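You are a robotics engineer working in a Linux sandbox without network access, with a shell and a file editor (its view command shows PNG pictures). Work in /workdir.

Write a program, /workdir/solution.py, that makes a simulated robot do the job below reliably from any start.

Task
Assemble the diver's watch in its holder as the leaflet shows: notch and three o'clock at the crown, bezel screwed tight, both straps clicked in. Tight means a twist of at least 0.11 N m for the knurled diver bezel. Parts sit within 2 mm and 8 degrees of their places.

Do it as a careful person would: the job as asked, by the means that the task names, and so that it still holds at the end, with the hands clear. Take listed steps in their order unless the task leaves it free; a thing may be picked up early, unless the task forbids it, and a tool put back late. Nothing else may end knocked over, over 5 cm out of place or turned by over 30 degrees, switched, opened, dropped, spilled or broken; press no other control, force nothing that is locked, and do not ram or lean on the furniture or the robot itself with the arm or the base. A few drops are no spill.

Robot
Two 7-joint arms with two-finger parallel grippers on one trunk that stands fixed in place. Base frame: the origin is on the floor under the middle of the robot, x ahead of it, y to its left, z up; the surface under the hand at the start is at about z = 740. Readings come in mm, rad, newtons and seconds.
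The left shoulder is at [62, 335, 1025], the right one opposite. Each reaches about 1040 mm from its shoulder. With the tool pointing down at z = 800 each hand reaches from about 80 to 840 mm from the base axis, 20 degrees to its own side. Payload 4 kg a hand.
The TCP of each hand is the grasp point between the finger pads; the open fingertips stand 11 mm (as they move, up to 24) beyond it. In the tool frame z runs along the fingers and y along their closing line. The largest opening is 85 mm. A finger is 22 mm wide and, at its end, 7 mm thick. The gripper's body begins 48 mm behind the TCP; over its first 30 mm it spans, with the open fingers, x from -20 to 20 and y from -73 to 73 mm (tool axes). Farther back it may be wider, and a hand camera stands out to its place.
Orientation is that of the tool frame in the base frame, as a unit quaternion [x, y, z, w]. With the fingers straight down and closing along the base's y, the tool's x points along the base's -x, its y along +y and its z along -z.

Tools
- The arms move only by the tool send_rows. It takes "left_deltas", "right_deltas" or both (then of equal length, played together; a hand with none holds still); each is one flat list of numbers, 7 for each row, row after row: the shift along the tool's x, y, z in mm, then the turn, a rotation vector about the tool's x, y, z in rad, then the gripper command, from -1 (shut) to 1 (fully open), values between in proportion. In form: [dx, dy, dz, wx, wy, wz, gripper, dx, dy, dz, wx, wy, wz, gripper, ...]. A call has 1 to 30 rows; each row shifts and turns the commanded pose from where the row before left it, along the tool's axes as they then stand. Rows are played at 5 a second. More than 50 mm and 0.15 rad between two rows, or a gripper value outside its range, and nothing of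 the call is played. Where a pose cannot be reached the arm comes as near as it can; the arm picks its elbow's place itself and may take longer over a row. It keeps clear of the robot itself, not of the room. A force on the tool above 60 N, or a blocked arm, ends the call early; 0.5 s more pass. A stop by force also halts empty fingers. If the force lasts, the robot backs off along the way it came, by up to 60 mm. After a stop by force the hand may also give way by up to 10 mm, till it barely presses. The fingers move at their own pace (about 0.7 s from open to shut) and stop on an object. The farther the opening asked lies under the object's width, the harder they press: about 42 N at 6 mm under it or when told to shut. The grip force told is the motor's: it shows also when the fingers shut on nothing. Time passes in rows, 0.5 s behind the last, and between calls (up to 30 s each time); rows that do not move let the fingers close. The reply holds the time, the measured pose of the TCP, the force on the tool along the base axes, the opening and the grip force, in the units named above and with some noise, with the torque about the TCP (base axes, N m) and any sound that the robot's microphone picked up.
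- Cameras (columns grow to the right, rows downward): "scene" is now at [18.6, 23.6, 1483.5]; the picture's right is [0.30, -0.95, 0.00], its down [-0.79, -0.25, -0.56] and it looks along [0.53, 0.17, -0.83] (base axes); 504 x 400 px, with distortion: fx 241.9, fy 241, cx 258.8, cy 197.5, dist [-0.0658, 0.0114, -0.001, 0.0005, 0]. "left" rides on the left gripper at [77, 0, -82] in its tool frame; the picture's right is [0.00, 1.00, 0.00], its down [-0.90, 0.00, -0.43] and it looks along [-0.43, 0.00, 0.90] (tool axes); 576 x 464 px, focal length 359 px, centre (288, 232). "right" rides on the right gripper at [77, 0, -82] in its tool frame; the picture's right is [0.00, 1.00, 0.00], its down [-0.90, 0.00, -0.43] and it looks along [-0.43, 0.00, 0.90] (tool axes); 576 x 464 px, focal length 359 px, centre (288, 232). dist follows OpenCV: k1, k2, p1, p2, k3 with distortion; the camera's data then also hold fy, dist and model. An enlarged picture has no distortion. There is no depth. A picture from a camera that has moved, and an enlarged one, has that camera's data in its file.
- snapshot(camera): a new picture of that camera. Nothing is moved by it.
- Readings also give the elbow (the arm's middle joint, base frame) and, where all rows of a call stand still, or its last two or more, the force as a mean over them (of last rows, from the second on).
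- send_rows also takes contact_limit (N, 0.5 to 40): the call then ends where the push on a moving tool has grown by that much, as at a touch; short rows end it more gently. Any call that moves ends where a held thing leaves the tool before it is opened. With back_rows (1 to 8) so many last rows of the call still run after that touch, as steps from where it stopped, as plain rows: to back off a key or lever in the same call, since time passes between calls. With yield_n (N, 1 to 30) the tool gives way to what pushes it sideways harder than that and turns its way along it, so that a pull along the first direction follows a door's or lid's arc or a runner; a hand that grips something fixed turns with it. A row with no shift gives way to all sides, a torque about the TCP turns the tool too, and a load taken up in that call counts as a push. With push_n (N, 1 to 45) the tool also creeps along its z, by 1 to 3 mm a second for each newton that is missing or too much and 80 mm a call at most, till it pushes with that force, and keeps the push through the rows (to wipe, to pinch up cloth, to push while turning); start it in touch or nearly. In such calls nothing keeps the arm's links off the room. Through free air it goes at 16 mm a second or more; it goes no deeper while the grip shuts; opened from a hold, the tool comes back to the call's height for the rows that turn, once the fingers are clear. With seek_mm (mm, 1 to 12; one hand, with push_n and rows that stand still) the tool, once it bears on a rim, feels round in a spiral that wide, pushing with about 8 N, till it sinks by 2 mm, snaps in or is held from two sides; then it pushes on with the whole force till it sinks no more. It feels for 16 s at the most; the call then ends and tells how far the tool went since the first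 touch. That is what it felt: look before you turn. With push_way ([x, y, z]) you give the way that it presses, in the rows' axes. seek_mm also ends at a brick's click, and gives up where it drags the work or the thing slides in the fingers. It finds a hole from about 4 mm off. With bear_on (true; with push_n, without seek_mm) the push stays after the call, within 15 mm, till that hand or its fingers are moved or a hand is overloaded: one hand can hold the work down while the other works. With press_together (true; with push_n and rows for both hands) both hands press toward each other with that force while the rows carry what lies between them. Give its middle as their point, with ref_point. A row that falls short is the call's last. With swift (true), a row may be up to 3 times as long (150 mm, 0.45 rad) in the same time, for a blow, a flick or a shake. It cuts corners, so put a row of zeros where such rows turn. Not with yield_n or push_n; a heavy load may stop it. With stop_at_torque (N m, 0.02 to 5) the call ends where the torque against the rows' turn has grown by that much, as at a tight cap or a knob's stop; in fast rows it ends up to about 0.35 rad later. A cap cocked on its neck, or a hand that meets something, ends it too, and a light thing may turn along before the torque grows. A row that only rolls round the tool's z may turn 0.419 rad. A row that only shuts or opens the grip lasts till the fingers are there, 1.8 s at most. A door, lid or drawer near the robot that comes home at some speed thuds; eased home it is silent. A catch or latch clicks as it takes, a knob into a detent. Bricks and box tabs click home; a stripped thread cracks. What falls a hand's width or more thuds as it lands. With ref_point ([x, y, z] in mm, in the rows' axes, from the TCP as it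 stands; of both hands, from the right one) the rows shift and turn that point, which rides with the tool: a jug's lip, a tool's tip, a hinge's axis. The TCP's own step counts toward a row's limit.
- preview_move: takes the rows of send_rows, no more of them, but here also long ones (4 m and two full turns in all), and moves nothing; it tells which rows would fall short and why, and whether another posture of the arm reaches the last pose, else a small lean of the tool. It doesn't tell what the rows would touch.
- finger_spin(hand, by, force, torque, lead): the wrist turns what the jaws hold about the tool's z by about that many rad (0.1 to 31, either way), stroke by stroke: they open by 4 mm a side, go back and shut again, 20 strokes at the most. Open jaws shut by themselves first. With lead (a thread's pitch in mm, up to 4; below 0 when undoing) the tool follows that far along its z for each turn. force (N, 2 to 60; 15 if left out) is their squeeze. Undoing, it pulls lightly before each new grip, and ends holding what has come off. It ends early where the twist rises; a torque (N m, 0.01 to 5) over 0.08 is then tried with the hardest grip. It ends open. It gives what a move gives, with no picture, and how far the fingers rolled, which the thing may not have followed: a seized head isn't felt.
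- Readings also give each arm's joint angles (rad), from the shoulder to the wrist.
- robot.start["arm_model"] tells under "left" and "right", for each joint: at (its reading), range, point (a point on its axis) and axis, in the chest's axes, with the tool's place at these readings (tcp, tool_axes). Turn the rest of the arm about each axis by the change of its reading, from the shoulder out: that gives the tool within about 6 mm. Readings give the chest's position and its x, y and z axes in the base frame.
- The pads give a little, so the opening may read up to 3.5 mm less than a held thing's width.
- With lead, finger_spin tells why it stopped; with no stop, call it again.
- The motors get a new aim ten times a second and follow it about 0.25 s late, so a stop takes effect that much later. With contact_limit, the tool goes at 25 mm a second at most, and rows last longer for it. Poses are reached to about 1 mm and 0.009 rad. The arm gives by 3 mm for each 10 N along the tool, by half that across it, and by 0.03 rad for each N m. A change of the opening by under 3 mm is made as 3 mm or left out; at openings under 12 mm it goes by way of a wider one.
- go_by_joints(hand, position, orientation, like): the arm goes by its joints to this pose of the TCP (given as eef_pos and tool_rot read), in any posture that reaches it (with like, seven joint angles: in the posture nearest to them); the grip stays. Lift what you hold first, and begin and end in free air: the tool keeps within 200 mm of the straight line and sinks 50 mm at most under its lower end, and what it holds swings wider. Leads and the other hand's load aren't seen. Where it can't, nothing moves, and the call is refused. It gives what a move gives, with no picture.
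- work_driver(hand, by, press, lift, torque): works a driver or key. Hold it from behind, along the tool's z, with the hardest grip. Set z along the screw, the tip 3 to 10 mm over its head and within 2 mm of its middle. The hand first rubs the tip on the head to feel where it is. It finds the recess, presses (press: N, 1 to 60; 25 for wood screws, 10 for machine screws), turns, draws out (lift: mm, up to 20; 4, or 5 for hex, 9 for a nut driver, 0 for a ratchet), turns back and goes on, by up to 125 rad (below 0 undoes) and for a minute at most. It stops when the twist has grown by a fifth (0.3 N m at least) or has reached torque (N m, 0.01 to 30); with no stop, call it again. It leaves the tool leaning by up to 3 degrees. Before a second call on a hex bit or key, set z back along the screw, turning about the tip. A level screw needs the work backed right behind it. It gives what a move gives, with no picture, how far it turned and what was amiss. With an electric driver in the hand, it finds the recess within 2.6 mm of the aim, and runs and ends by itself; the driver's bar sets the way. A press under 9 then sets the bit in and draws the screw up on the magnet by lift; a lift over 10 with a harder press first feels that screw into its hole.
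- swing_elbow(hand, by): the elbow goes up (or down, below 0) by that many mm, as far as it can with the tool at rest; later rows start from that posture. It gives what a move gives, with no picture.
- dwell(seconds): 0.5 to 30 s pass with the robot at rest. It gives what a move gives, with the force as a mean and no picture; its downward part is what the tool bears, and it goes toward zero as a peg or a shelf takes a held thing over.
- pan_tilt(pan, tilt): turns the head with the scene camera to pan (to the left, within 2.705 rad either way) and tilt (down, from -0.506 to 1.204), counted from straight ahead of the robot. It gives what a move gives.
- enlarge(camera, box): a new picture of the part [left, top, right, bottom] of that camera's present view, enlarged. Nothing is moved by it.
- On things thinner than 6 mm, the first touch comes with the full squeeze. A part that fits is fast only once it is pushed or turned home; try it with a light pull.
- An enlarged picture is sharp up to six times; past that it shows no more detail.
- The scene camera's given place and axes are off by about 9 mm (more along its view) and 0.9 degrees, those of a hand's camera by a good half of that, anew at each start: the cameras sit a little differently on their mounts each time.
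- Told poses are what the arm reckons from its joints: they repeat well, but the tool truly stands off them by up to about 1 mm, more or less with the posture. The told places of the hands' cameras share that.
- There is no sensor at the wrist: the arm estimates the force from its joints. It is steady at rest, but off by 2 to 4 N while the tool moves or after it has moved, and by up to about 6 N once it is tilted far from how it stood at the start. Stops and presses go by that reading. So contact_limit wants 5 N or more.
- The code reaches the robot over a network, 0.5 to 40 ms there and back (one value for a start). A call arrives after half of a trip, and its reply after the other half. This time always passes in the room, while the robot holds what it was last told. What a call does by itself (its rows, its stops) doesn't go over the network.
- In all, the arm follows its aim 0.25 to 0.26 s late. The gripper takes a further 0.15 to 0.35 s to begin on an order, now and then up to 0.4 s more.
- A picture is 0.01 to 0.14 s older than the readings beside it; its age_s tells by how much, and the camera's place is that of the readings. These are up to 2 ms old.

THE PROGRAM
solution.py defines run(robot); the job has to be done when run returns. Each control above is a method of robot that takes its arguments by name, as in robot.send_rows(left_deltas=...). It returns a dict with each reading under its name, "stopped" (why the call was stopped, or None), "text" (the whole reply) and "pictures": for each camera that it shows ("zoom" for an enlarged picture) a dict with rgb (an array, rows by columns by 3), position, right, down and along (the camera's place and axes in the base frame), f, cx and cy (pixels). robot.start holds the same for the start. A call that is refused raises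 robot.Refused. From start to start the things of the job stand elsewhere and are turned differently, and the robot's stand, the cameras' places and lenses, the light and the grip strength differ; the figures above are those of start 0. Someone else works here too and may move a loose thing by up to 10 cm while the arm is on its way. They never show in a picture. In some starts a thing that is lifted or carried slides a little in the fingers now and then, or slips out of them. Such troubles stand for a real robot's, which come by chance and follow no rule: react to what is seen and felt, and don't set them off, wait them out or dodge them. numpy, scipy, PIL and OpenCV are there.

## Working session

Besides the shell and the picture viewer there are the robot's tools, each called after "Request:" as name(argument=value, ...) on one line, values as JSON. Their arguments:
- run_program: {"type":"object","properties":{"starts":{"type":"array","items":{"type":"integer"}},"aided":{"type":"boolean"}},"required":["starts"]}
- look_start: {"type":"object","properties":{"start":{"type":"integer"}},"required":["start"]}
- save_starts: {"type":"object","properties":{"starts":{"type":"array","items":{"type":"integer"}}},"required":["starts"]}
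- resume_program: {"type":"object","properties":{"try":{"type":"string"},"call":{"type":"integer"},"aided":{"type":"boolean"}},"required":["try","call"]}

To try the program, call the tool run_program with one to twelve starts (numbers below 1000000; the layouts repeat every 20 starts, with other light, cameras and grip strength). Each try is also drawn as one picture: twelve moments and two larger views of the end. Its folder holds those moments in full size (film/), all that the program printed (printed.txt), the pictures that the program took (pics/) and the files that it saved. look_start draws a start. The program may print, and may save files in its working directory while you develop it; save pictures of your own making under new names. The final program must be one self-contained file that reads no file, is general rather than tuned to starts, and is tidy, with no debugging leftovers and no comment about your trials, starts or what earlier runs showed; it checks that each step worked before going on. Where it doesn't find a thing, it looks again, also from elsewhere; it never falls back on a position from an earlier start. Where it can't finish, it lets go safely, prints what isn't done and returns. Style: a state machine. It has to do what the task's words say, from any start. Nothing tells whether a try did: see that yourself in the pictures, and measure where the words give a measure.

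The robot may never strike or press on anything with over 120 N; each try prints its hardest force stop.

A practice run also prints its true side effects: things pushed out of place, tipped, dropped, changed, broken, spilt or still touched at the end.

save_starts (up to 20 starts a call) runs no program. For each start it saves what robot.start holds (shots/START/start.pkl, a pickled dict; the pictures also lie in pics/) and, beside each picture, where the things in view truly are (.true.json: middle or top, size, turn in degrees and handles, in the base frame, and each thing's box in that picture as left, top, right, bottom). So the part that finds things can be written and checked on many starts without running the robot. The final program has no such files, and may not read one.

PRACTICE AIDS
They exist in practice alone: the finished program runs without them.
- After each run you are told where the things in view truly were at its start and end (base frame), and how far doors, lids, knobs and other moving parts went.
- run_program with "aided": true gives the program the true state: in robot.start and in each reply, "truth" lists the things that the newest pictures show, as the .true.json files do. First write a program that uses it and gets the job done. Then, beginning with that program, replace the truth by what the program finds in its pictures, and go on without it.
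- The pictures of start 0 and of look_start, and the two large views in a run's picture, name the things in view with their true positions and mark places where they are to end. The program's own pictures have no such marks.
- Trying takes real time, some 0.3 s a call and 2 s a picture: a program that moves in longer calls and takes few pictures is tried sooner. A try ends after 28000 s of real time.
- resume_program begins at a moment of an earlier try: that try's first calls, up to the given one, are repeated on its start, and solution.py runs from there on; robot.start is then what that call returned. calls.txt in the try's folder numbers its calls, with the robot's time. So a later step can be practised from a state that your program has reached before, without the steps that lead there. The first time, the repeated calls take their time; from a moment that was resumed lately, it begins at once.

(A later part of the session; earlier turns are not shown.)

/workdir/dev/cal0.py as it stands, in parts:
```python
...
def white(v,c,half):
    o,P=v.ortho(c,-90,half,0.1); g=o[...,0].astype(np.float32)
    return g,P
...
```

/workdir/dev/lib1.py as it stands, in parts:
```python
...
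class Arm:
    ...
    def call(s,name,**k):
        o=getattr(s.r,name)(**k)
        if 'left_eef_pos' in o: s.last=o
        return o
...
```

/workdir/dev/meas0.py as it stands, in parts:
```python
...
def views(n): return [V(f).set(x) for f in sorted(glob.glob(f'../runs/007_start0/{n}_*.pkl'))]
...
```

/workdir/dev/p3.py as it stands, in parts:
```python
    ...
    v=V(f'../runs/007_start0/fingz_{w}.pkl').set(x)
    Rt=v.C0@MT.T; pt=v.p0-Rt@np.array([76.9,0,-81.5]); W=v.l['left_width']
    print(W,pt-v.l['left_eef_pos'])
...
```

Request:
run_program(starts=[1,6,13], aided=true)

```text
start 1: the program ran to its end; ended at 7 s after 12 calls; force stops 0; side effects: none; picture: runs/026_start1/film.png
truly, at the start (base frame, mm): steel diver case middle [662.0, 268.0, 765.0], turned -86.0 degrees; notched casing ring middle [619.0, 339.0, 761.0], turned -86.0 degrees; blue dial movement middle [569.0, 261.0, 763.0], turned -86.0 degrees; orange dial ring middle [509.0, 331.0, 760.0], turned -86.0 degrees; thick diver crystal middle [480.0, 255.0, 761.0], turned -86.0 degrees; knurled diver bezel middle [624.0, -60.0, 763.0], turned -86.0 degrees; short diver strap middle [482.0, 3.0, 762.0], turned -86.0 degrees; long diver strap middle [484.0, -69.0, 761.0], turned -86.0 degrees; knurled shaft nut middle [457.0, -415.0, 762.0], turned -90.0 degrees; wooden clock case middle [629.0, -515.0, 751.0], turned -90.0 degrees; brass shaft washer middle [457.0, -360.0, 760.0], turned -90.0 degrees; case parts board middle [572.0, 297.0, 750.0], turned -86.0 degrees; rubber shaft washer middle [457.0, -305.0, 760.0], turned -90.0 degrees; washer board middle [457.0, -315.0, 750.0], turned -90.0 degrees; blue dial pan middle [620.0, -330.0, 760.0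], turned -90.0 degrees; dial rest middle [620.0, -330.0, 746.0], turned -90.0 degrees
truly, at the end (base frame, mm): steel diver case middle [662.0, 268.0, 765.0], turned -86.0 degrees; notched casing ring middle [619.0, 339.0, 761.0], turned -86.0 degrees; blue dial movement middle [569.0, 261.0, 763.0], turned -86.0 degrees; stemmed diver crown middle [619.0, 17.0, 763.0], turned -86.0 degrees; orange dial ring middle [509.0, 331.0, 760.0], turned -86.0 degrees; thick diver crystal middle [480.0, 255.0, 761.0], turned -86.0 degrees; knurled diver bezel middle [624.0, -60.0, 763.0], turned -86.0 degrees; short diver strap middle [482.0, 3.0, 762.0], turned -86.0 degrees; long diver strap middle [484.0, -69.0, 761.0], turned -86.0 degrees; knurled shaft nut middle [457.0, -415.0, 762.0], turned -90.0 degrees; wooden clock case middle [629.0, -515.0, 751.0], turned -90.0 degrees; brass shaft washer middle [457.0, -360.0, 760.0], turned -90.0 degrees; rubber shaft washer middle [457.0, -305.0, 760.0], turned -90.0 degrees; washer board middle [457.0, -315.0, 750.0], turned -90.0 degrees; blue dial pan middle [620.0, -330.0, 760.0], turned -90.0 degrees; dial rest middle [620.0, -330.0, 746.0], turned -90.0 degrees

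start 6: the program ran to its end; ended at 8 s after 12 calls; force stops 0; side effects: none; picture: runs/026_start6/film.png
truly, at the start (base frame, mm): steel diver case middle [552.0, 254.0, 765.0], turned -87.0 degrees; notched casing ring middle [510.0, 326.0, 761.0], turned -87.0 degrees; blue dial movement middle [459.0, 249.0, 763.0], turned -87.0 degrees; stemmed diver crown middle [563.0, 69.0, 763.0], turned -72.0 degrees; orange dial ring middle [400.0, 320.0, 760.0], turned -87.0 degrees; thick diver crystal middle [369.0, 244.0, 761.0], turned -87.0 degrees; knurled diver bezel middle [587.0, -4.0, 763.0], turned -72.0 degrees; short diver strap middle [434.0, 21.0, 762.0], turned -72.0 degrees; long diver strap middle [454.0, -48.0, 761.0], turned -72.0 degrees; case parts board middle [462.0, 285.0, 750.0], turned -87.0 degrees; strap parts board middle [486.0, 0.0, 752.0], turned -72.0 degrees; clock battery middle [407.0, -227.0, 761.0], turned -90.0 degrees; rubber shaft washer middle [407.0, -305.0, 760.0], turned -90.0 degrees; washer board middle [407.0, -315.0, 750.0], turned -90.0 degrees
truly, at the end (base frame, mm): steel diver case middle [552.0, 254.0, 765.0], turned -87.0 degrees; notched casing ring middle [510.0, 326.0, 761.0], turned -87.0 degrees; blue dial movement middle [459.0, 249.0, 763.0], turned -87.0 degrees; stemmed diver crown middle [563.0, 69.0, 763.0], turned -72.0 degrees; orange dial ring middle [400.0, 320.0, 760.0], turned -87.0 degrees; thick diver crystal middle [369.0, 244.0, 761.0], turned -87.0 degrees; knurled diver bezel middle [587.0, -4.0, 763.0], turned -72.0 degrees; short diver strap middle [434.0, 21.0, 762.0], turned -72.0 degrees; long diver strap middle [454.0, -48.0, 761.0], turned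 -72.0 degrees; strap parts board middle [486.0, 0.0, 752.0], turned -72.0 degrees; clock battery middle [407.0, -227.0, 761.0], turned -90.0 degrees; case parts board middle [462.0, 285.0, 750.0], turned -87.0 degrees; rubber shaft washer middle [407.0, -305.0, 760.0], turned -90.0 degrees; washer board middle [407.0, -315.0, 750.0], turned -90.0 degrees

start 13: the program ran to its end; ended at 8 s after 12 calls; force stops 0; side effects: none; picture: runs/026_start13/film.png
truly, at the start (base frame, mm): steel diver case middle [615.0, 305.0, 765.0], turned -105.0 degrees; notched casing ring middle [598.0, 387.0, 761.0], turned -105.0 degrees; blue dial movement middle [525.0, 330.0, 763.0], turned -105.0 degrees; stemmed diver crown middle [609.0, 28.0, 763.0], turned -110.0 degrees; orange dial ring middle [492.0, 416.0, 760.0], turned -105.0 degrees; thick diver crystal middle [439.0, 354.0, 761.0], turned -105.0 degrees; knurled diver bezel middle [582.0, -45.0, 763.0], turned -110.0 degrees; short diver strap middle [477.0, 69.0, 762.0], turned -110.0 degrees; long diver strap middle [451.0, 2.0, 761.0], turned -110.0 degrees; clock battery middle [407.0, -177.0, 761.0], turned -90.0 degrees; strap parts board middle [505.0, 21.0, 752.0], turned -110.0 degrees; rubber shaft washer middle [407.0, -255.0, 760.0], turned -90.0 degrees; case parts board middle [540.0, 363.0, 750.0], turned -105.0 degrees; washer board middle [407.0, -265.0, 750.0], turned -90.0 degrees; brass shaft washer middle [407.0, -310.0, 760.0], turned -90.0 degrees; blue dial pan middle [570.0, -280.0, 760.0], turned -90.0 degrees
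truly, at the end (base frame, mm): steel diver case middle [615.0, 305.0, 765.0], turned -105.0 degrees; notched casing ring middle [598.0, 387.0, 761.0], turned -105.0 degrees; blue dial movement middle [525.0, 330.0, 763.0], turned -105.0 degrees; stemmed diver crown middle [609.0, 28.0, 763.0], turned -110.0 degrees; orange dial ring middle [492.0, 416.0, 760.0], turned -105.0 degrees; thick diver crystal middle [439.0, 354.0, 761.0], turned -105.0 degrees; knurled diver bezel middle [582.0, -45.0, 763.0], turned -110.0 degrees; short diver strap middle [477.0, 69.0, 762.0], turned -110.0 degrees; long diver strap middle [451.0, 2.0, 761.0], turned -110.0 degrees; clock battery middle [407.0, -177.0, 761.0], turned -90.0 degrees; strap parts board middle [505.0, 21.0, 752.0], turned -110.0 degrees; rubber shaft washer middle [407.0, -255.0, 760.0], turned -90.0 degrees; washer board middle [407.0, -265.0, 750.0], turned -90.0 degrees; brass shaft washer middle [407.0, -310.0, 760.0], turned -90.0 degrees; blue dial pan middle [570.0, -280.0, 760.0], turned -90.0 degrees; case parts board middle [540.0, 363.0, 750.0], turned -105.0 degrees
```

```bash
cd /workdir; python3 - <<'EOF'
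import pickle,numpy as np,cv2,glob
ims=[]
for f in sorted(glob.glob('runs/*/survey.pkl')):
    pics,o,t=pickle.load(open(f,'rb'))
    print(f,[{k:(v.shape if k=='rgb' else v) for k,v in p.items()} for p in pics[:2]] if not ims else pics[0]['f'])
    im=np.vstack([np.hstack([cv2.resize(pics[1+3*j+i]['rgb'],(576,464)) for i in range(3)]) for j in range(3)])
    ims.append(im)
cv2.imwrite('/tmp/m.png',ims[0][...,::-1])
cv2.imwrite('/tmp/m2.png',cv2.resize(np.hstack(ims[1:]),None,fx=.55,fy=.55,interpolation=cv2.INTER_AREA)[...,::-1])
EOF
```

```text
runs/026_start1/survey.pkl [{'position': array([ 446.9,  179.5, 1200.7]), 'right': array([-0.0053, -1.    , -0.0027]), 'down': array([-1.0e+00,  5.3e-03, -6.0e-04]), 'along': array([ 6.0e-04,  2.7e-03, -1.0e+00]), 'f': 358.8, 'cx': 288.0, 'cy': 232.0, 'age_s': 0.055, 'rgb': (464, 576, 3)}, {'position': array([ 446.9,  179.5, 1200.7]), 'right': array([-0.0053, -1.    , -0.0026]), 'down': array([-1.0e+00,  5.3e-03, -5.0e-04]), 'along': array([ 5.0e-04,  2.6e-03, -1.0e+00]), 'f': 1074.2, 'cx': 862.1, 'cy': 694.5, 'age_s': 0.042, 'rgb': (464, 576, 3)}]
runs/026_start13/survey.pkl 358.8
runs/026_start6/survey.pkl 358.8
```

View /tmp/m.png

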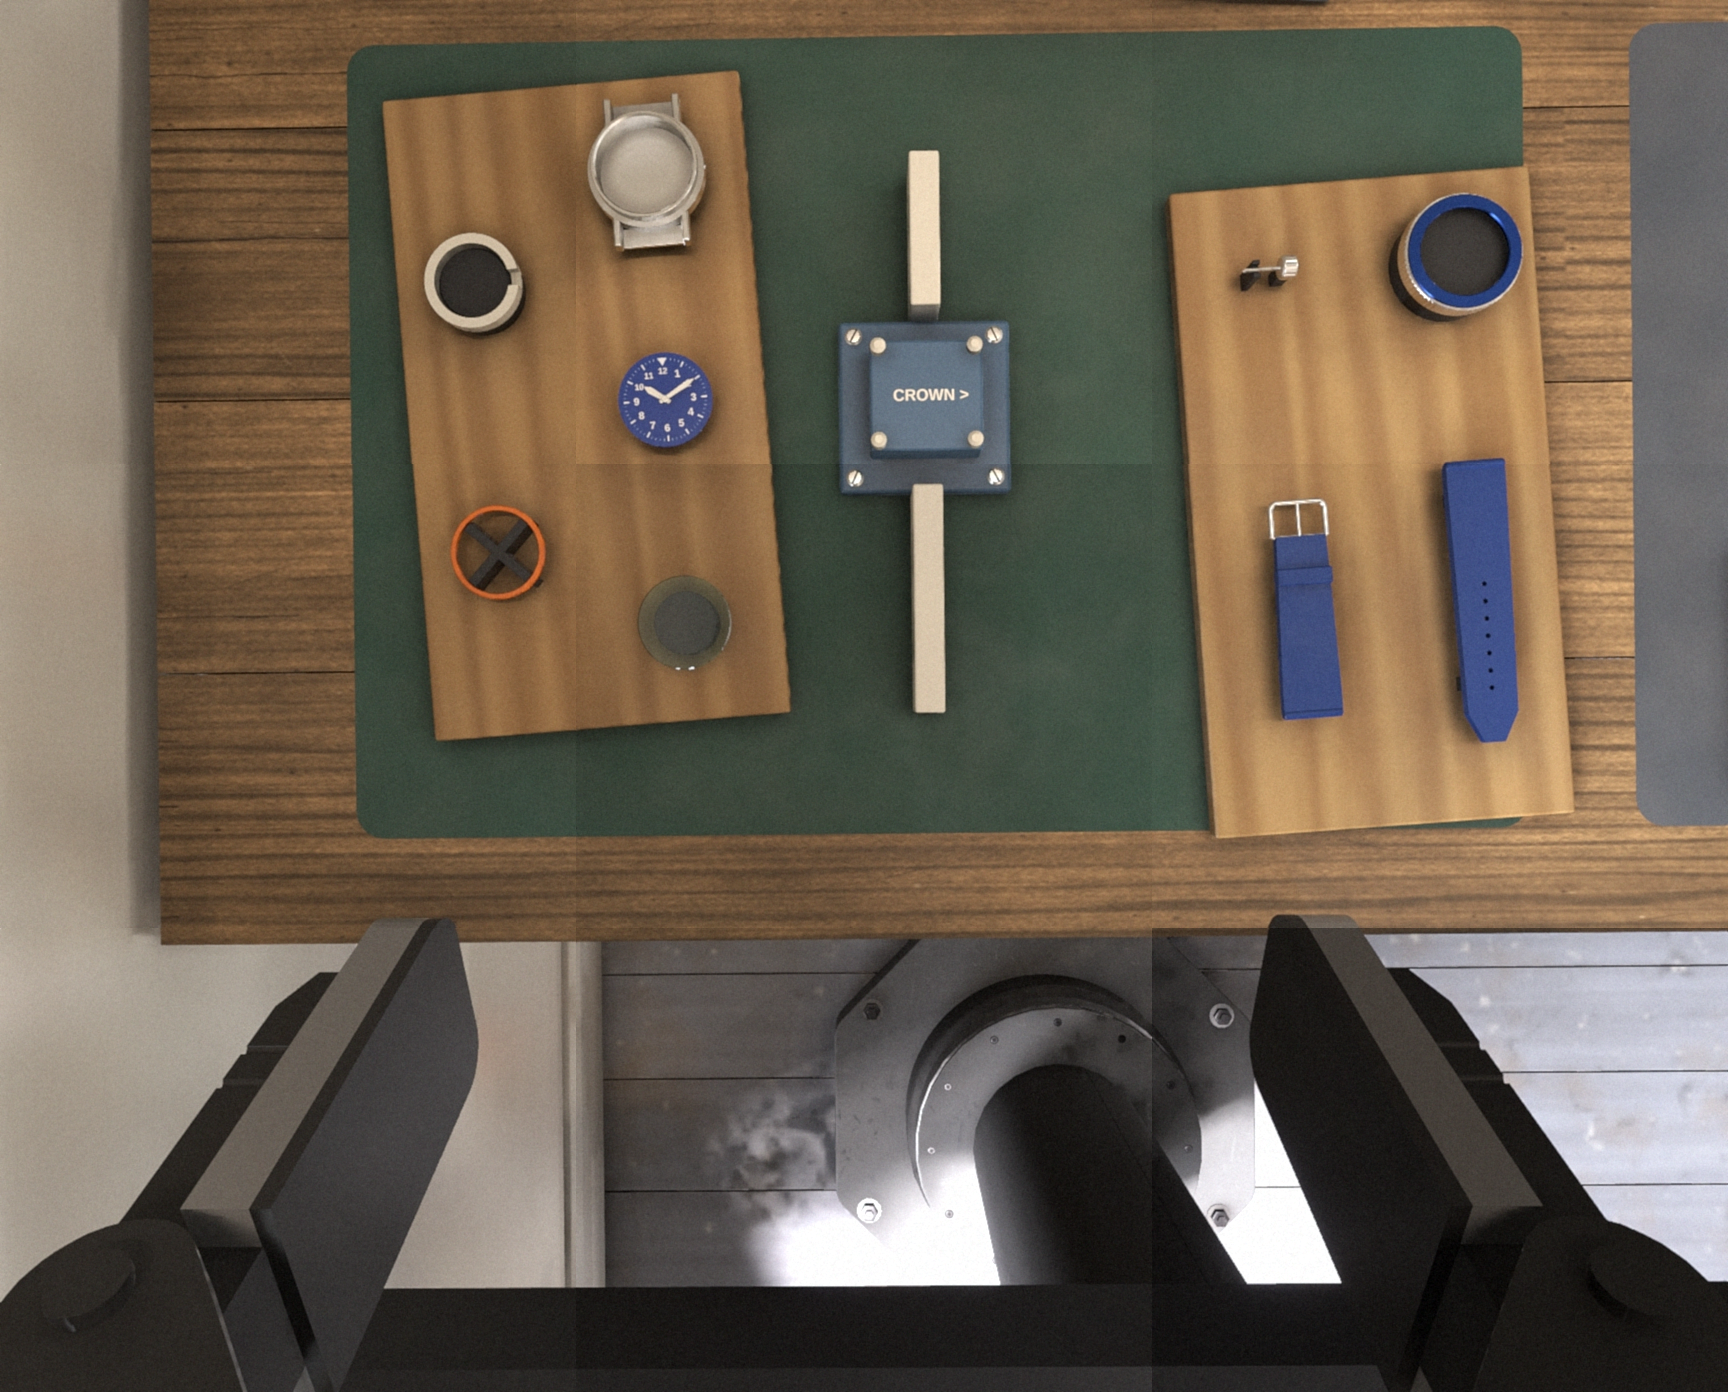

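View /tmp/m2.png

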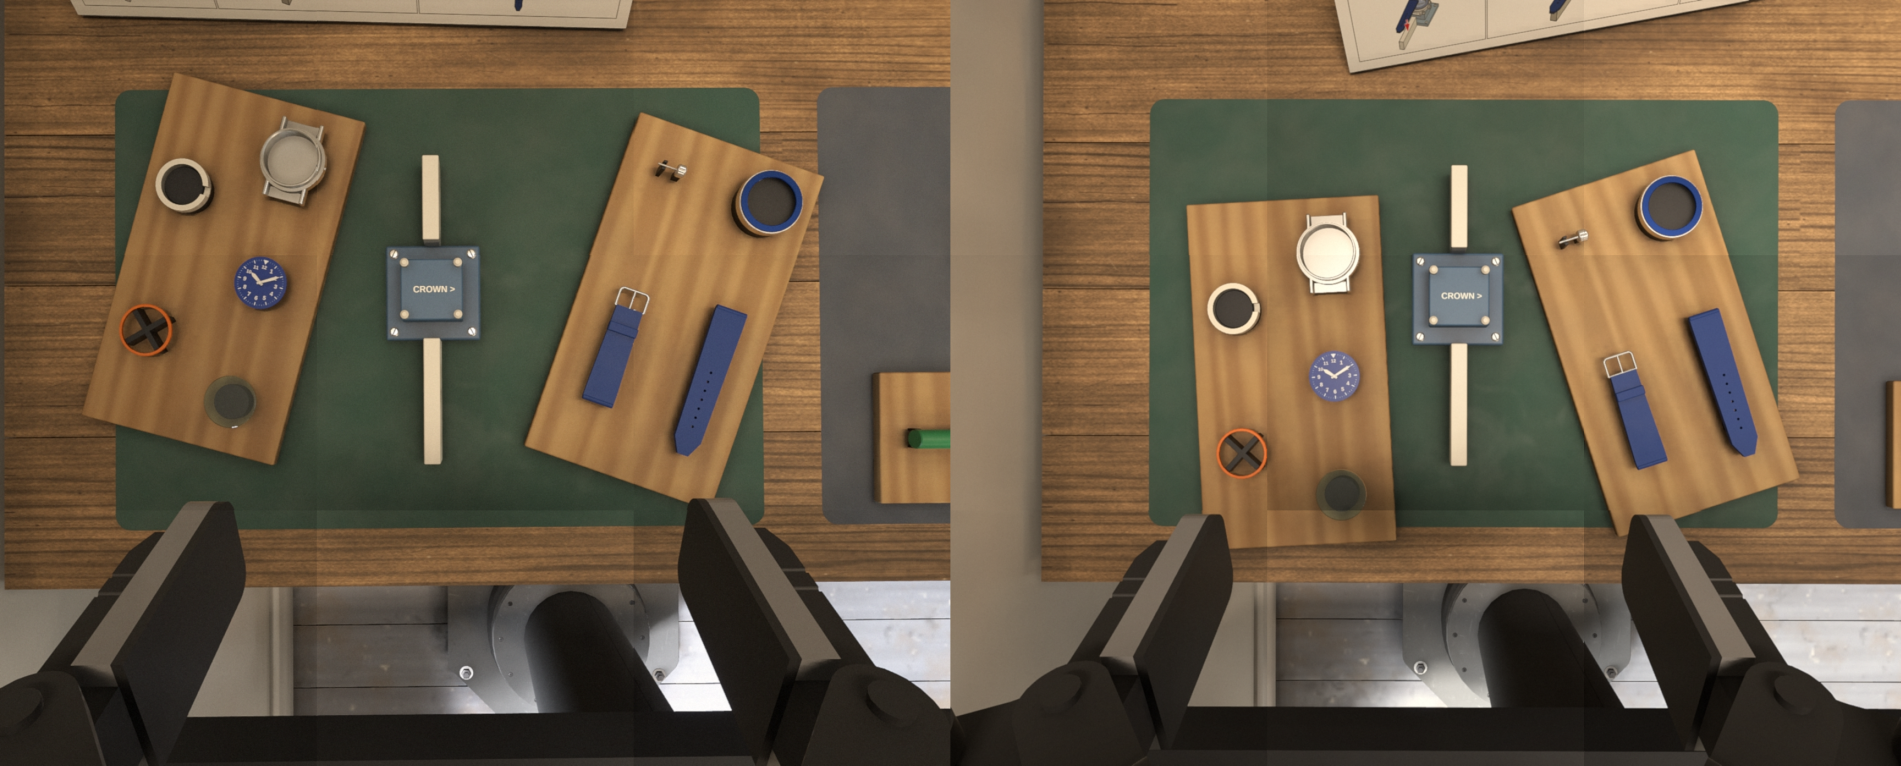

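```bash
cd /workdir; ls runs/019_start0/*.png runs/018_start0/*.png runs/01[0-7]_start0/*.png | sed 's#runs/##; s#_start0##' | tr '\n' ' '; ls runs/007_start0/*.png | sed 's#.*/##' | tr '\n' ' '; python3 - <<'EOF'
import json,glob
for s in (1,2):
    t=json.load(open(glob.glob(f'/workdir/shots/{s}/pics/*scene.true.json')[0]))
    print(t if s==9 else str(t)[:600])
EOF
```

```text
010/case_0.png 010/case_1.png 010/case_2.png 010/case_3.png 010/case_4.png 010/case_5.png 010/film.png 010/mov_0.png 010/mov_1.png 010/mov_2.png 010/mov_3.png 010/mov_4.png 010/mov_5.png 010/ring_0.png 010/ring_1.png 010/ring_2.png 010/ring_3.png 010/ring_4.png 010/ring_5.png 011/crown_0.png 011/crown_1.png 011/crown_2.png 011/crown_3.png 011/crown_p2.png 011/crown_p5.png 011/crown_p7.png 011/film.png 012/bezel_0.png 012/bezel_1.png 012/bezel_2.png 012/bezel_3.png 012/bezel_d0.png 012/bezel_d1.png 012/bezel_d2.png 012/bezel_d3.png 012/crown_5.png 012/crown_p.png 012/crys_0.png 012/crys_1.png 012/crys_2.png 012/crys_3.png 012/crys_4.png 012/crys_5.png 012/film.png 012/oring_0.png 012/oring_1.png 012/oring_2.png 012/oring_3.png 012/oring_4.png 012/oring_5.png 013/crown_5.png 013/crown_p.png 013/film.png 013/touch.png 014/crown_5.png 014/crown_side.png 014/crown_top.png 014/film.png 014/leaf.png 015/bezel_0.png 015/bezel_1.png 015/bezel_2.png 015/bezel_3.png 015/bezel_5.png 015/bezel_d0.png 015/bezel_d1.png 015/bezel_d2.png 015/crys_0.png 015/crys_1.png 015/crys_2.png 015/crys_3.png 015/crys_4.png 015/crys_5.png 015/film.png 015/oring_0.png 015/oring_1.png 015/oring_2.png 015/oring_3.png 015/oring_4.png 015/oring_5.png 016/bezel_5.png 016/bezel_d0.png 016/bezel_d1.png 016/bezel_r.png 016/bezel_s0.png 016/bezel_s1.png 016/film.png 017/bezel_5.png 017/bezel_e.png 017/bezel_s0.png 017/bezel_s1.png 017/bezel_s2.png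 017/bezel_s3.png 017/bezel_s4.png 017/bezel_s5.png 017/bezel_s6.png 017/bezel_s7.png 017/film.png 018/b.png 018/bezel_5.png 018/film.png 019/film.png 019/long_0.png 019/long_1.png 019/long_2.png 019/long_3.png 019/long_4.png 019/long_5.png 019/long_6.png 019/long_7.png 019/short_0.png 019/short_1.png 019/short_2.png 019/short_3.png 019/short_4.png 019/short_5.png 019/short_6.png 019/short_7.png bezel_180.png bezel_20.png bezel_270.png bezel_90.png case_180.png case_20.png case_270.png case_90.png crown_180.png crown_20.png crown_270.png crown_90.png crys_180.png crys_20.png crys_270.png crys_90.png film.png fing_0.png fing_24.png fing_38.png fing_46.png fing_60.png fing_85.png fing_9.png fingz_0.png fingz_24.png fingz_38.png fingz_46.png fingz_60.png fingz_85.png fingz_9.png hol_180_0.png hol_180_1.png hol_180_2.png hol_180_3.png hol_180_4.png hol_180_5.png hol_20_0.png hol_20_1.png hol_20_2.png hol_20_3.png hol_20_4.png hol_20_5.png hol_270_0.png hol_270_1.png hol_270_2.png hol_270_3.png hol_270_4.png hol_270_5.png hol_90_0.png hol_90_1.png hol_90_2.png hol_90_3.png hol_90_4.png hol_90_5.png holz_180_0.png holz_180_1.png holz_180_2.png holz_180_3.png holz_180_4.png holz_180_5.png holz_20_0.png holz_20_1.png holz_20_2.png holz_20_3.png holz_20_4.png holz_20_5.png holz_270_0.png holz_270_1.png holz_270_2.png holz_270_3.png holz_270_4.png holz_270_5.png holz_90_0.png holz_90_1.png holz_90_2.png holz_90_3.png holz_90_4.png holz_90_5.png long_180.png long_20.png long_270.png long_90.png mov_180.png mov_20.png mov_270.png mov_90.png oring_180.png oring_20.png oring_270.png oring_90.png ring_180.png ring_20.png ring_270.png ring_90.png short_180.png short_20.png short_270.png short_90.png {'time_s': 0.0, 'things': [{'name': 'steel diver case', 'centre': [662.0, 268.0, 765.0],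 'size': [47.0, 60.0, 12.0], 'yaw': -86.0, 'tilt': 0, 'foot_top_z': [759.0, 770.0], 'box': [201, 175, 213, 188]}, {'name': 'notched casing ring', 'centre': [619.0, 339.0, 761.0], 'size': [38.0, 38.0, 5.0], 'yaw': -86.0, 'tilt': 0, 'foot_top_z': [759.0, 764.0], 'box': [180, 184, 191, 193]}, {'name': 'blue dial movement', 'centre': [569.0, 261.0, 763.0], 'size': [38.0, 38.0, 7.0], 'yaw': -86.0, 'tilt': 0, 'foot_top_z': [759.0, 766.0], 'box': [197, 196, 209, 205]}, {'name': 'orange dial ring', 'centre': [509.0
{'time_s': 0.0, 'things': [{'name': 'steel diver case', 'centre': [537.0, 247.0, 765.0], 'size': [47.0, 60.0, 12.0], 'yaw': -93.0, 'tilt': 0, 'foot_top_z': [759.0, 770.0], 'box': [228, 169, 242, 184]}, {'name': 'notched casing ring', 'centre': [502.0, 323.0, 761.0], 'size': [38.0, 38.0, 5.0], 'yaw': -93.0, 'tilt': 0, 'foot_top_z': [759.0, 764.0], 'box': [208, 175, 218, 184]}, {'name': 'blue dial movement', 'centre': [444.0, 251.0, 763.0], 'size': [38.0, 38.0, 7.0], 'yaw': -93.0, 'tilt': 0, 'foot_top_z': [759.0, 766.0], 'box': [220, 191, 231, 200]}, {'name': 'stemmed diver crown', 'centre': [57
```

```bash
mkdir -p /workdir/src; cd /workdir; cat > src/a_geometry.py <<'EOF'
"""Assemble the diver's watch in its holder, with the left arm and its hand camera.

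Lengths are in mm and angles in degrees. A part's own frame has its origin under
the part, x towards the crown, y towards twelve o'clock and z up.
"""
import math
from dataclasses import dataclass, field

import cv2
import numpy as np
from scipy.ndimage import gaussian_filter1d
from scipy.optimize import least_squares
from scipy.spatial.transform import Rotation

UP = np.array([0.0, 0.0, 1.0])
TABLE_Z = 740.0


# ---------------------------------------------------------------- geometry

def turn(x=0.0, y=0.0, z=0.0):
    return Rotation.from_rotvec([x, y, z], degrees=True).as_matrix()


def wrap(angle, period=360.0):
    return (angle + period / 2) % period - period / 2


def unit(vectors):
    return vectors / (np.linalg.norm(vectors, axis=-1, keepdims=True) + 1e-12)


class Pose:
    """A position p and axes R. Calling it carries points out of its frame."""

    def __init__(self, p=(0, 0, 0), R=np.eye(3)):
        self.p = np.array(p, float)
        self.R = R

    def __call__(self, points):
        return np.asarray(points, float) @ self.R.T + self.p

    def __mul__(self, other):
        return Pose(self(other.p), self.R @ other.R)

    def inverse(self):
        return Pose(-self.p @ self.R, self.R.T)

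    def local(self, points):
        return (np.asarray(points, float) - self.p) @ self.R

    def changed(self, by):
        """Shifted along and turned about its own axes by six numbers."""
        return self * Pose(by[:3], turn(*by[3:]))

    def shifted(self, by):
        return Pose(self.p + by, self.R)

    def level(self):
        return Pose(self.p, turn(z=self.yaw))

    @property
    def yaw(self):
        return math.degrees(math.atan2(self.R[1, 0], self.R[0, 0]))

    @property
    def tilt(self):
        return math.degrees(math.acos(min(1.0, abs(self.R[2, 2]))))


class Tube:
    """A ring or disc that stands along z, or lies along x."""

    def __init__(self, inner, outer, low, high, at=(0, 0), lying=False):
        self.inner, self.outer, self.low, self.high = inner, outer, low, high
        self.frame = Pose((0, *at), turn(y=90)) if lying else Pose((*at, 0))
        self.lying = lying

    def contains(self, points):
        q = self.frame.local(points)
        r = np.hypot(q[..., 0], q[..., 1])
        return ((r < self.outer - 0.03) & (r > self.inner + 0.03 if self.inner else True)
                & (q[..., 2] > self.low + 0.03) & (q[..., 2] < self.high - 0.03))

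    def edges(self, eye, gap):
        points, tangents = [], []
        for r in {self.inner, self.outer} - {0}:
            a = np.linspace(0, 2 * np.pi, max(12, round(2 * np.pi * r / gap)), endpoint=False)
            for z in {self.low, self.high}:
                points.append(np.c_[r * np.cos(a), r * np.sin(a), np.full_like(a, z)])
                tangents.append(np.c_[-np.sin(a), np.cos(a), 0 * a])
        e = self.frame.local(eye)
        if math.hypot(*e[:2]) > 2 * self.outer:
            z = np.arange(self.low + gap / 2, self.high, gap)
            for side in (-1, 1):
                a = math.atan2(e[1], e[0]) + side * math.acos(self.outer / math.hypot(*e[:2]))
                points.append(np.outer(z, UP) + [self.outer * math.cos(a), self.outer * math.sin(a), 0])
                tangents.append(np.tile(UP, (len(z), 1)))
        return self.frame(np.vstack(points)), np.vstack(tangents) @ self.frame.R.T

    def face(self, gap):
        """Points spread over the top."""
        x, y = grid(-self.outer, self.outer, -self.outer, self.outer, gap)
        r = np.hypot(x, y)
        return self.frame(np.c_[x, y, np.full_like(x, self.high)][(r >= self.inner) & (r <= self.outer)])


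class Prism:
    """An upright solid on a convex outline that runs anticlockwise."""

    def __init__(self, outline, low, high):
        self.corners, self.low, self.high = np.array(outline, float), low, high
        self.sides = np.roll(self.corners, -1, axis=0) - self.corners
        self.outward = unit(self.sides[:, ::-1] * [1, -1])

    def outside_by(self, points):
        return (points[..., :2] @ self.outward.T - (self.corners * self.outward).sum(1)).max(-1)

    def contains(self, points):
        z = points[..., 2]
        return (self.outside_by(points) < -0.03) & (z > self.low + 0.03) & (z < self.high - 0.03)

    def edges(self, eye, gap):
        points, tangents = [], []
        for corner, side in zip(self.corners, self.sides):
            n = round(np.linalg.norm(side) / gap)
            for z in {self.low, self.high}:
                points.append(np.r_[corner, z] + np.outer((np.arange(n) + 0.5) / max(n, 1), np.r_[side, 0]))
                tangents.append(np.tile(unit(np.r_[side, 0]), (n, 1)))
        return np.vstack(points), np.vstack(tangents)

    def face(self, gap):
        (x0, y0), (x1, y1) = self.corners.min(0), self.corners.max(0)
        x, y = grid(x0, x1, y0, y1, gap)
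        points = np.c_[x, y, np.full_like(x, self.high)]
        return points[self.outside_by(points) <= 0]


def grid(x0, x1, y0, y1, gap):
    def middles(a, b):
        n = max(1, round((b - a) / gap))
        return a + (np.arange(n) + 0.5) * (b - a) / n
    return [g.ravel() for g in np.meshgrid(middles(x0, x1), middles(y0, y1))]


def box(x0, x1, y0, y1, low, high):
    return Prism([(x0, y0), (x1, y0), (x1, y1), (x0, y1)], low, high)


def band(y0, half0, y1, half1, low, high):
    """A piece of strap from y0 to y1, with its half widths there."""
    return Prism([(-half0, y0), (half0, y0), (half1, y1), (-half1, y1)], low, high)


def stripe(bearing, r0, r1, width, z):
    """A flat radial mark, its bearing counted clockwise from twelve o'clock."""
    corners = box(-width / 2, width / 2, r0, r1, z, z).corners
    return Prism(corners @ turn(z=-bearing)[:2, :2].T, z, z)


def corners(x, y):
    return [(x, y), (-x, y), (-x, -y), (x, -y)]


EOF
cat > src/b_things.py <<'EOF'
# ---------------------------------------------------------------- the things

@dataclass(eq=False)
class Thing:
    name: str
    solids: list
    top: float                                   # height of the face seen from above
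    reach: float                                 # radius that it covers
    tints: list                                  # (colour, where it is, where it is not)
    key: list = field(default_factory=list)      # marks that tell how a round thing is turned
    round: bool = False
    clear: bool = False


def flat_ring(inner, outer, z):
    return [Tube(inner, outer, z, z)]


RAILS = [box(-6, 6, 35, 97, -24, 2), box(-6, 6, -122, -35, -24, 2)]
PINS = corners(19.28, 18.75)
SCREWS = corners(29.5, 29.5)
SCREW_Z = -16.2
HOLDER = Thing(
    "holder",
    [box(-22.8, 22.8, -22.8, 22.8, -18, 0), *RAILS,
     *[Tube(0, 3, 0, 4.6, at) for at in PINS], *[Tube(0, 1.3, 4.6, 6, at) for at in PINS],
     *[Tube(0, 3.5, -18, SCREW_Z, at) for at in SCREWS]],
    top=2, reach=60,
    tints=[("pale", [*RAILS, *[Tube(0, 2.5, 5, 5, at) for at in PINS]],
            [box(-14, 14, 6, 20, 0, 0), box(-14, 14, -20, -6, 0, 0), box(-6, 6, 103, 122, 2, 2),
             box(18, 24, -122, 97, 2, 2), box(-24, -18, -122, 97, 2, 2)])])

CASE = Thing(
    "case",
    [Tube(19.5, 21.4, 2, 10.7), Tube(20.15, 21.4, 10.7, 11.5), Tube(19.6, 23.6, 2.2, 7.2), Tube(0, 19.6, 0, 2),
     *[box(x - 1.45, x + 1.45, y - 6.5, y + 6.5, 1, 7.3) for x, y in corners(13.65, 23.5)],
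     box(-12.2, 12.2, 19, 28, 1, 2.1), box(-12.2, 12.2, -28, -19, 1, 2.1)],
    top=8, reach=34,
    tints=[("pale", flat_ring(0, 22, 8), [box(27, 32, -20, 20, 8, 8), box(-32, -27, -20, 20, 8, 8)])])

RING = Thing(
    "casing ring", [Tube(15.3, 19.2, 0, 5.1)], top=5.1, reach=20, round=True,
    tints=[("pale", flat_ring(15.8, 18.7, 5.1), flat_ring(0, 10, 5.1) + flat_ring(22, 25, 5.1))],
    key=[box(15.3, 19.2, -3.35, 3.35, 5.1, 5.1)])

MOVEMENT = Thing(
    "movement", [Tube(0, 19.2, 4.5, 5.2), Tube(0, 15, 0, 4.5)], top=5.2, reach=20, round=True,
    tints=[("blue", flat_ring(0, 18.7, 5.2), flat_ring(20.5, 23, 5.2))],
    key=[Prism([(0, 14.6), (1.9, 18.2), (-1.9, 18.2)], 5.2, 5.2),
         *[stripe(30 * hour, 16.3, 18.3, 0.8, 5.2) for hour in range(1, 12)]])

CROWN = Thing(
    "crown", [Tube(0, 4.4, 4.4, 10.9, (0, 4.4), lying=True), Tube(0, 0.75, -10.9, 4.4, (0, 4.4), lying=True)],
    top=5, reach=12,
    tints=[("pale", [box(5, 10.3, -3.5, 3.5, 7, 7), box(-10, 4, -0.4, 0.4, 5, 5)],
            [box(-10, 2.5, 2.5, 7, 5, 5), box(-10, 2.5, -7, -2.5, 5, 5), box(13, 16, -7, 7, 5, 5),
             box(3, 13, 7, 10, 5, 5), box(3, 13, -10, -7, 5, 5)])])

DIAL_RING = Thing(
    "dial ring", [Tube(17.1, 19.25, 0, 2)], top=2, reach=20, round=True,
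    tints=[("orange", flat_ring(17.4, 19, 2), flat_ring(12, 15, 2) + flat_ring(21, 24, 2))])

CRYSTAL = Thing(
    "crystal", [Tube(0, 19.2, 0, 3.3)], top=3.3, reach=20, round=True, clear=True, tints=[])

BEZEL = Thing(
    "bezel", [Tube(17.8, 22.85, 6, 7.1), Tube(21.5, 23.45, 0, 6)], top=7.1, reach=24, round=True,
    tints=[("blue", flat_ring(18.3, 22.3, 7.1), flat_ring(0, 16, 7.1) + flat_ring(25, 28, 7.1))])

SHORT_STRAP = Thing(
    "short strap", [band(-44, 11.8, 30, 10, 0, 3.6), box(-11, 11, 10, 17, 0, 4.6)], top=3.6, reach=46,
    tints=[("blue", [band(-43, 11, 29, 9.3, 3.6, 3.6)],
            [box(14, 18, -44, 30, 3.6, 3.6), box(-18, -14, -44, 30, 3.6, 3.6),
             box(-12, 12, -60, -46, 3.6, 3.6), box(-12, 12, 32, 46, 3.6, 3.6)])])

LONG_STRAP = Thing(
    "long strap", [Prism([(-4, -56.75), (4, -56.75), (10, -44.75), (11.8, 56.75), (-11.8, 56.75), (-10, -44.75)], 0, 3.6)],
    top=3.6, reach=58,
    tints=[("blue", [band(-44, 9.3, 56, 11, 3.6, 3.6), band(-56, 3.5, -44, 9.3, 3.6, 3.6)],
            [box(14, 18, -57, 57, 3.6, 3.6), box(-18, -14, -57, 57, 3.6, 3.6),
             box(-12, 12, -66, -59, 3.6, 3.6), box(-12, 12, 59, 66, 3.6, 3.6)])])


def tip_length(width):
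    """How far the fingertips stand beyond the TCP at an opening."""
    return 57.15 * math.sqrt(1 - (width / 114.3 - 0.096) ** 2) - 33.1


def fingers(width):
    """Both fingers in the tool frame, a little oversize: they hide what is behind them."""
    inner, tip = width / 2 - 0.3, tip_length(width) + 1.2
    return [solid for side in (-1, 1) for solid in (
        box(-11.6, 11.6, *sorted((side * inner, side * (inner + 8.5))), -80, tip),
        box(-15, 15, *sorted((side * (inner + 5), side * (inner + 35))), -80, tip - 30))]


EOF
cat > src/c_vision.py <<'EOF'
# ---------------------------------------------------------------- vision

SIGHT_STEPS = np.r_[0.25, 0.6, 1, 1.5, 2, 3, 4, 5, 6.5, 8:20:2, 20:72:4]


def ramp(values, low, high):
    return np.clip((values - low) / (high - low), 0, 1)


def structure(image, blur):
    """The squared colour gradient at each pixel: xx, xy and yy."""
    image = cv2.GaussianBlur(image.astype(np.float32), (0, 0), blur)
    gx, gy = (cv2.Sobel(image, cv2.CV_32F, dx, 1 - dx, scale=0.125) for dx in (1, 0))
    return np.dstack([(gx * gx).sum(2), (gx * gy).sum(2), (gy * gy).sum(2)])


class Camera:
    """Where the camera sits on the hand, and how it shows white."""

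    def __init__(self, mount):
        self.mount = mount
        self.white = np.ones(3, np.float32)


class View:
    """A picture, with the pose and the opening of the hand that took it."""

    def __init__(self, camera, picture, tool, width):
        self.camera, self.tool, self.width = camera, tool, width
        self.rgb, self.f = picture["rgb"], picture["f"]
        self.centre = np.array([picture["cx"], picture["cy"]]) - 0.5
        self.structure = structure(self.rgb, 1.1)

    @property
    def eye(self):
        return self.tool * self.camera.mount

    def project(self, points, eye=None):
        q = (eye or self.eye).local(points)
        return self.centre + self.f * q[..., :2] / q[..., 2:]

    def shows(self, points, blockers):
        """Which points are in the picture, hidden by neither the fingers nor a (thing, pose)."""
        pixels = self.project(points)
        shown = ((pixels > 2) & (pixels < np.array(self.rgb.shape[1::-1]) - 3)).all(1)
        return shown & in_sight(points, self.eye.p, [(fingers(self.width), self.tool)]
                                + [(thing.solids, pose) for thing, pose in blockers if not thing.clear])

    def edges(self, thing, pose, solids, gap, others=()):
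        points, tangents = outline(solids, pose, self.eye.p, gap)
        shown = self.shows(points, [(thing, pose), *others])
        shown &= in_sight(points, self.eye.p, [(thing.solids, pose)]) if thing.clear else True
        return points[shown], tangents[shown]


def outline(solids, pose, eye, gap):
    points, tangents = zip(*(solid.edges(pose.local(eye), gap) for solid in solids))
    return pose(np.vstack(points)), np.vstack(tangents) @ pose.R.T


def in_sight(points, eye, bodies):
    rays = points[:, None] + unit(eye - points)[:, None] * SIGHT_STEPS[:, None]
    free = np.ones(len(points), bool)
    for solids, pose in bodies:
        local = pose.local(rays)
        for solid in solids:
            free &= ~solid.contains(local).any(1)
    return free


class Plan:
    """Views from one place, redrawn on a level plane as maps of edges and colours."""

    def __init__(self, views, middle, span, pixel):
        self.eye, self.pixel = views[0].eye.p, pixel
        self.size = int(2 * span / pixel)
        self.corner = np.array(middle, float) - np.array([1, 1, 0]) * (self.size - 1) * pixel / 2
        image = np.zeros((self.size, self.size, 3), np.uint8)
        seen = np.zeros((self.size, self.size), np.uint8)
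        square = np.float32([[0, 0], [1, 0], [1, 1], [0, 1]]) * 20 + self.size / 2
        for view in views:
            pixels = view.project(self.corner + np.c_[square * pixel, np.zeros(4)])
            warp = cv2.getPerspectiveTransform(np.float32(pixels), square)
            shrink = np.linalg.norm(pixels[1] - pixels[0]) / 20
            smooth = cv2.GaussianBlur(view.rgb, (0, 0), 0.4 * shrink)
            inside = cv2.warpPerspective(np.ones(smooth.shape[:2], np.uint8), warp, seen.shape, flags=cv2.INTER_NEAREST)
            drawn = cv2.warpPerspective(smooth, warp, seen.shape, borderMode=cv2.BORDER_REPLICATE)
            image[inside > 0] = drawn[inside > 0]
            seen |= inside
        seen = cv2.erode(seen, np.ones((5, 5), np.uint8))
        xx, xy, yy = cv2.split(structure(image, 0.7))
        self.image = image = cv2.GaussianBlur(image.astype(np.float32), (0, 0), 0.7) / views[0].camera.white
        r, g, b = cv2.split(image)
        brightest, dimmest = image.max(2), image.min(2)
        self.maps = {
            "edge": np.dstack([xx - yy, 2 * xy]) * (seen / (xx + yy + 30))[..., None],
            "blue": ramp((b - np.maximum(r, g)) / (b + 10), 0.1, 0.28),
            "orange": ramp((r - g) / (r + 10), 0.28, 0.4),
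            "pale": ramp(dimmest / (brightest + 1), 0.55, 0.75) * ramp(dimmest, 70, 120)}

    def place(self, points):
        """Where points show on the plane, in mm from its corner."""
        reach = (self.corner[2] - self.eye[2]) / (points[:, 2:] - self.eye[2])
        return (self.eye + (points - self.eye) * reach - self.corner)[:, :2]

    def match(self, thing, yaws, cell, view=None):
        """The best score and yaw of a thing at each cell. With a view, it is drawn as that view sees it."""
        cells = round(self.size * self.pixel / cell)
        cell = self.size * self.pixel / cells
        maps = {name: cv2.GaussianBlur(cv2.resize(self.maps[name], (cells, cells), interpolation=cv2.INTER_AREA), (0, 0), 0.6)
                for name in ["edge"] + [tint[0] for tint in thing.tints]}
        middle = self.corner + np.array([1, 1, 0]) * (self.size - 1) * self.pixel / 2
        faces = [(colour, [np.vstack([s.face(min(cell, 1.0)) for s in solids]) for solids in (where, where_not)])
                 for colour, where, where_not in thing.tints]

        def spots(points):
            return self.place(points) - (middle - self.corner)[:2] if view else (points - middle)[:, :2]

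        def correlate(name, points, weights):
            xy = spots(points) / cell
            half = int(np.abs(xy).max()) + 2
            kernel = splat(xy + half, weights, 2 * half + 1)
            padded = cv2.copyMakeBorder(maps[name], half, half, half, half, cv2.BORDER_CONSTANT)
            return cv2.matchTemplate(padded, kernel, cv2.TM_CCORR)

        best, best_yaw = np.full((cells, cells), -1.0, np.float32), np.zeros((cells, cells), np.float32)
        for yaw in yaws:
            pose = Pose(middle - UP * thing.top, turn(z=yaw))
            if view:
                points, tangents = view.edges(thing, pose, thing.solids, cell)
            else:
                points, tangents = outline(thing.solids, pose, middle + UP * 1e4, cell)
                upper = points[:, 2] > middle[2] - 6
                points, tangents = points[upper], tangents[upper]
            if len(points) < 10:
                continue
            along = spots(points + tangents) - spots(points)
            angle = 2 * np.arctan2(along[:, 1], along[:, 0])
            score = np.maximum(correlate("edge", points, -np.c_[np.cos(angle), np.sin(angle)] / len(points)), 0)
            for colour, (where, where_not) in faces:
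                weights = np.r_[np.full(len(where), 1 / len(where)), np.full(len(where_not), -1 / len(where_not))]
                score *= ramp(correlate(colour, pose(np.vstack([where, where_not])), weights[:, None]), -0.1, 1)
            best_yaw[score > best] = yaw
            best = np.maximum(best, score)
        return best, best_yaw

    def pose_at(self, thing, scores, yaws):
        row, column = np.unravel_index(scores.argmax(), scores.shape)
        xy = (np.array([column, row]) + 0.5) * self.size * self.pixel / len(scores) - self.pixel / 2
        return Pose(self.corner + [*xy, -thing.top], turn(z=yaws[row, column]))


def splat(xy, weights, size):
    """Spread weights at fractional positions over a square image."""
    image = np.zeros((size, size, weights.shape[1]), np.float32)
    low = np.floor(xy).astype(int)
    for step in ((0, 0), (0, 1), (1, 0), (1, 1)):
        share = (1 - np.abs(xy - low - step)).prod(1, keepdims=True)
        np.add.at(image, (low[:, 1] + step[1], low[:, 0] + step[0]), weights * share)
    return image


ACROSS = np.arange(-3.0, 3.01, 0.08)


def edge_profiles(view, pose, points, tangents):
    """Edges found across each model edge: how sure, at what offset, and how the offset goes with the pose."""
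    pixels = view.project(points)
    normals = unit((view.project(points + 0.1 * tangents) - pixels)[:, ::-1] * [1, -1])
    scale = view.f / view.eye.local(points)[:, 2]
    spots = np.float32(pixels[:, None] + (normals * scale[:, None])[:, None] * ACROSS[:, None])
    xx, xy, yy = cv2.split(cv2.remap(view.structure, spots, None, cv2.INTER_LINEAR))
    nx, ny = normals[:, :1], normals[:, 1:]
    energy = np.maximum(xx * nx * nx + 2 * xy * nx * ny + yy * ny * ny, 0)
    strength = gaussian_filter1d(np.sqrt(energy), 0.8, axis=1)
    before, after = np.roll(strength, 1, 1), np.roll(strength, -1, 1)
    peaks = (strength > before) & (strength >= after)
    peaks[:, [0, -1]] = False
    sure = peaks * (energy / (xx + yy + 1e-3)) ** 4 * energy / (energy + 16)
    offsets = ACROSS + 0.04 * peaks * (after - before) / np.maximum(2 * strength - before - after, 1e-6)
    local = pose.local(points)
    slopes = np.stack([((view.project(pose.changed(step)(local)) - pixels) * normals).sum(1) / scale / 0.01
                       for step in np.eye(6) * 0.01], axis=1)
    return sure, offsets, slopes


def fit(views, thing, pose, doubt, others=(), solids=None):
    """Lay a thing's edges on those in the views. Returns its pose and the share of edges that were met.

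    doubt says by how much each of the six numbers of the given pose may be wrong.
    """
    doubt, start, moved, met = np.array(doubt, float), pose, np.zeros(6), 0.0
    for tries in (3000, 300, 1):
        found = [(view, *view.edges(thing, pose, solids or thing.solids + thing.key, 0.7, others)) for view in views]
        found = [edge_profiles(view, pose, points, tangents) for view, points, tangents in found if len(points)]
        if sum(len(sure) for sure, _, _ in found) < 12:
            return start, 0.0
        sure, offsets, slopes = (np.vstack(each) for each in zip(*found))
        slopes = slopes * doubt
        guesses = np.random.default_rng(0).normal(size=(tries, 6)) * (1.0 if tries > 1000 else 0.4)
        guesses[0] = 0
        soft = np.minimum(gaussian_filter1d(sure, 4, axis=1, mode="constant") * 10, 1)
        index = np.clip(np.rint((guesses @ slopes.T - ACROSS[0]) / 0.08).astype(int), 0, len(ACROSS) - 1)
        order = np.argsort(-soft[np.arange(len(sure)), index].sum(1))
        results = [settle(sure, offsets, slopes, guess, moved) for guess in [guesses[0], *guesses[order[:min(tries - 1, 10)]]]]
        met, step = max(results, key=lambda result: result[0] - 0.002 * ((result[1] + moved) ** 2).sum())
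        moved = moved + step
        pose = start.changed(moved * doubt)
    return pose, met


def settle(sure, offsets, slopes, step, moved):
    """Draw a guess towards the nearest edges, looking ever more narrowly."""
    for width in (0.4, 0.3, 0.3, 0.2, 0.2, 0.15, 0.15, 0.15):
        pull = sure * np.exp(-0.5 * ((offsets - (slopes @ step)[:, None]) / width) ** 2)
        total = pull.sum(1) + 1e-9
        weight = np.minimum(total, 1) / (3 * width) ** 2
        aim = (pull * offsets).sum(1) / total
        step = np.linalg.solve(slopes.T * weight @ slopes + np.eye(6), slopes.T @ (weight * aim) - moved)
    return pull.max(1).mean(), step


EOF
cat > dev/t.py <<'EOF'
import sys,pickle,glob,time
for f in sorted(glob.glob('/workdir/src/[a-c]_*.py')): exec(compile(open(f).read(),f,'exec'))
np.set_printoptions(suppress=True,precision=2,linewidth=200)
M0=np.array([[0,-0.903,-0.431],[1,0,0],[0,-0.431,0.903]]); M0=Rotation.from_matrix(M0).as_matrix()
def camera0(cal=True):
    c=np.array([-6.552,2.876,6.963,0.017,-0.433,-0.203])
    m=Pose([76.9,0,-81.5],M0)
    return Camera(m.changed(c) if cal else m)
def mkview(cam,pic,rd):
    C=Rotation.from_matrix(np.c_[pic['right'],pic['down'],pic['along']]).as_matrix()
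    return View(cam,pic,Pose(rd['left_eef_pos'],C@M0.T),rd['left_width'])
def load(cam,f):
    pic,rd=pickle.load(open(f if f.startswith('/') else '/workdir/runs/'+f.replace('/','_start0/')+'.pkl','rb'))
    return mkview(cam,pic,rd)
def draw(v,items,s=1.5,text=''):
    im=cv2.resize(v.rgb[...,::-1].copy(),None,fx=s,fy=s,interpolation=cv2.INTER_CUBIC)
    for it in items:
        th,pose=it[:2]
        P,T=v.edges(th,pose,th.solids+th.key,0.7,it[2] if len(it)>2 else ())
        for u in (v.project(P)+.5)*s-.5: cv2.circle(im,tuple(np.rint(u*8).astype(int)),7,(0,0,255),-1,cv2.LINE_AA,3)
    cv2.putText(im,text,(5,16),0,0.55,(0,255,255),1,cv2.LINE_AA)
    return im
def sheet(ims,cols,out='/tmp/m.png'):
    ims=list(ims); ims+=[ims[0]*0]*(-len(ims)%cols)
    cv2.imwrite(out,np.vstack([np.hstack(ims[i:i+cols]) for i in range(0,len(ims),cols)]))
def ps(p): return '%s yaw %.2f tilt %.2f'%(p.p,p.yaw,p.tilt)
NAMES={'steel diver case':CASE,'notched casing ring':RING,'blue dial movement':MOVEMENT,'stemmed diver crown':CROWN,'orange dial ring':DIAL_RING,'thick diver crystal':CRYSTAL,'knurled diver bezel':BEZEL,'short diver strap':SHORT_STRAP,'long diver strap':LONG_STRAP}
EOF
cat > /tmp/a.py <<'EOF'
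exec(open('/workdir/dev/t.py').read())
cam=camera0()
H=Pose([519.93,154.68,764.2],turn(z=-90))
pic,rd=pickle.load(open('/workdir/runs/007_start0/holz_180_0.pkl','rb')); print(rd.keys())
vs=[load(cam,'007/holz_%d_%d'%(a,i)) for a in (180,270,90) for i in range(6)]
for v in vs: print(v.tool.p,round(v.tool.yaw),round(v.tool.tilt),v.f)
t=time.time(); p,m=fit(vs[:12:2],HOLDER,H,[1,1,1,.5,.5,1]); print(ps(p),m,time.time()-t)
sheet([draw(v,[(HOLDER,p)]) for v in (vs[0],vs[7])],2)
EOF
python3 /tmp/a.py
```

```text
dict_keys(['stopped', 'text', 'time_s', 'left_eef_pos', 'left_tool_rot', 'left_wrist_force', 'left_moment', 'left_width', 'left_grip_force', 'left_joint angles', 'left_elbow', 'right_eef_pos', 'right_tool_rot', 'right_wrist_force', 'right_moment', 'right_width', 'right_grip_force', 'right_joint angles', 'right_elbow', "left joints allow a turn about the tool's z of", 'chest position', 'chest axes', 'head pan, tilt'])
[514.8 172.3 820.1] 0 0 909.9
[464.3 172.2 820.1] 0 0 785.4
[485.1 121.5 854.6] 0 0 1015.3
[484.3 222.  855.1] 0 0 1013.2
[538.3 171.9 815. ] 0 25 910.6
[496.  172.1 816.7] 0 20 909.9
[514.8 171.9 819.9] -90 0 904.9
[515.  222.5 820.5] -90 0 782.9
[465.  202.2 854.1] -90 0 1008.3
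[565.9 201.5 855.2] -90 0 1015.3
[514.7 148.8 815.5] -90 25 909.9
[515.  190.9 816.7] -90 20 906.6
[515.  172.1 819.8] 90 0 906.6
[514.6 122.1 820.1] 90 0 782.9
[565.  142.9 855. ] 90 0 1018.2
[465.3 141.9 854.3] 90 0 1008.3
[514.8 195.3 814.6] 90 25 909.9
[514.9 152.8 816.6] 90 20 909.9
[519.85 154.87 763.91] yaw -90.09 tilt 0.10 0.35128862121695614 1.5009005069732666
```

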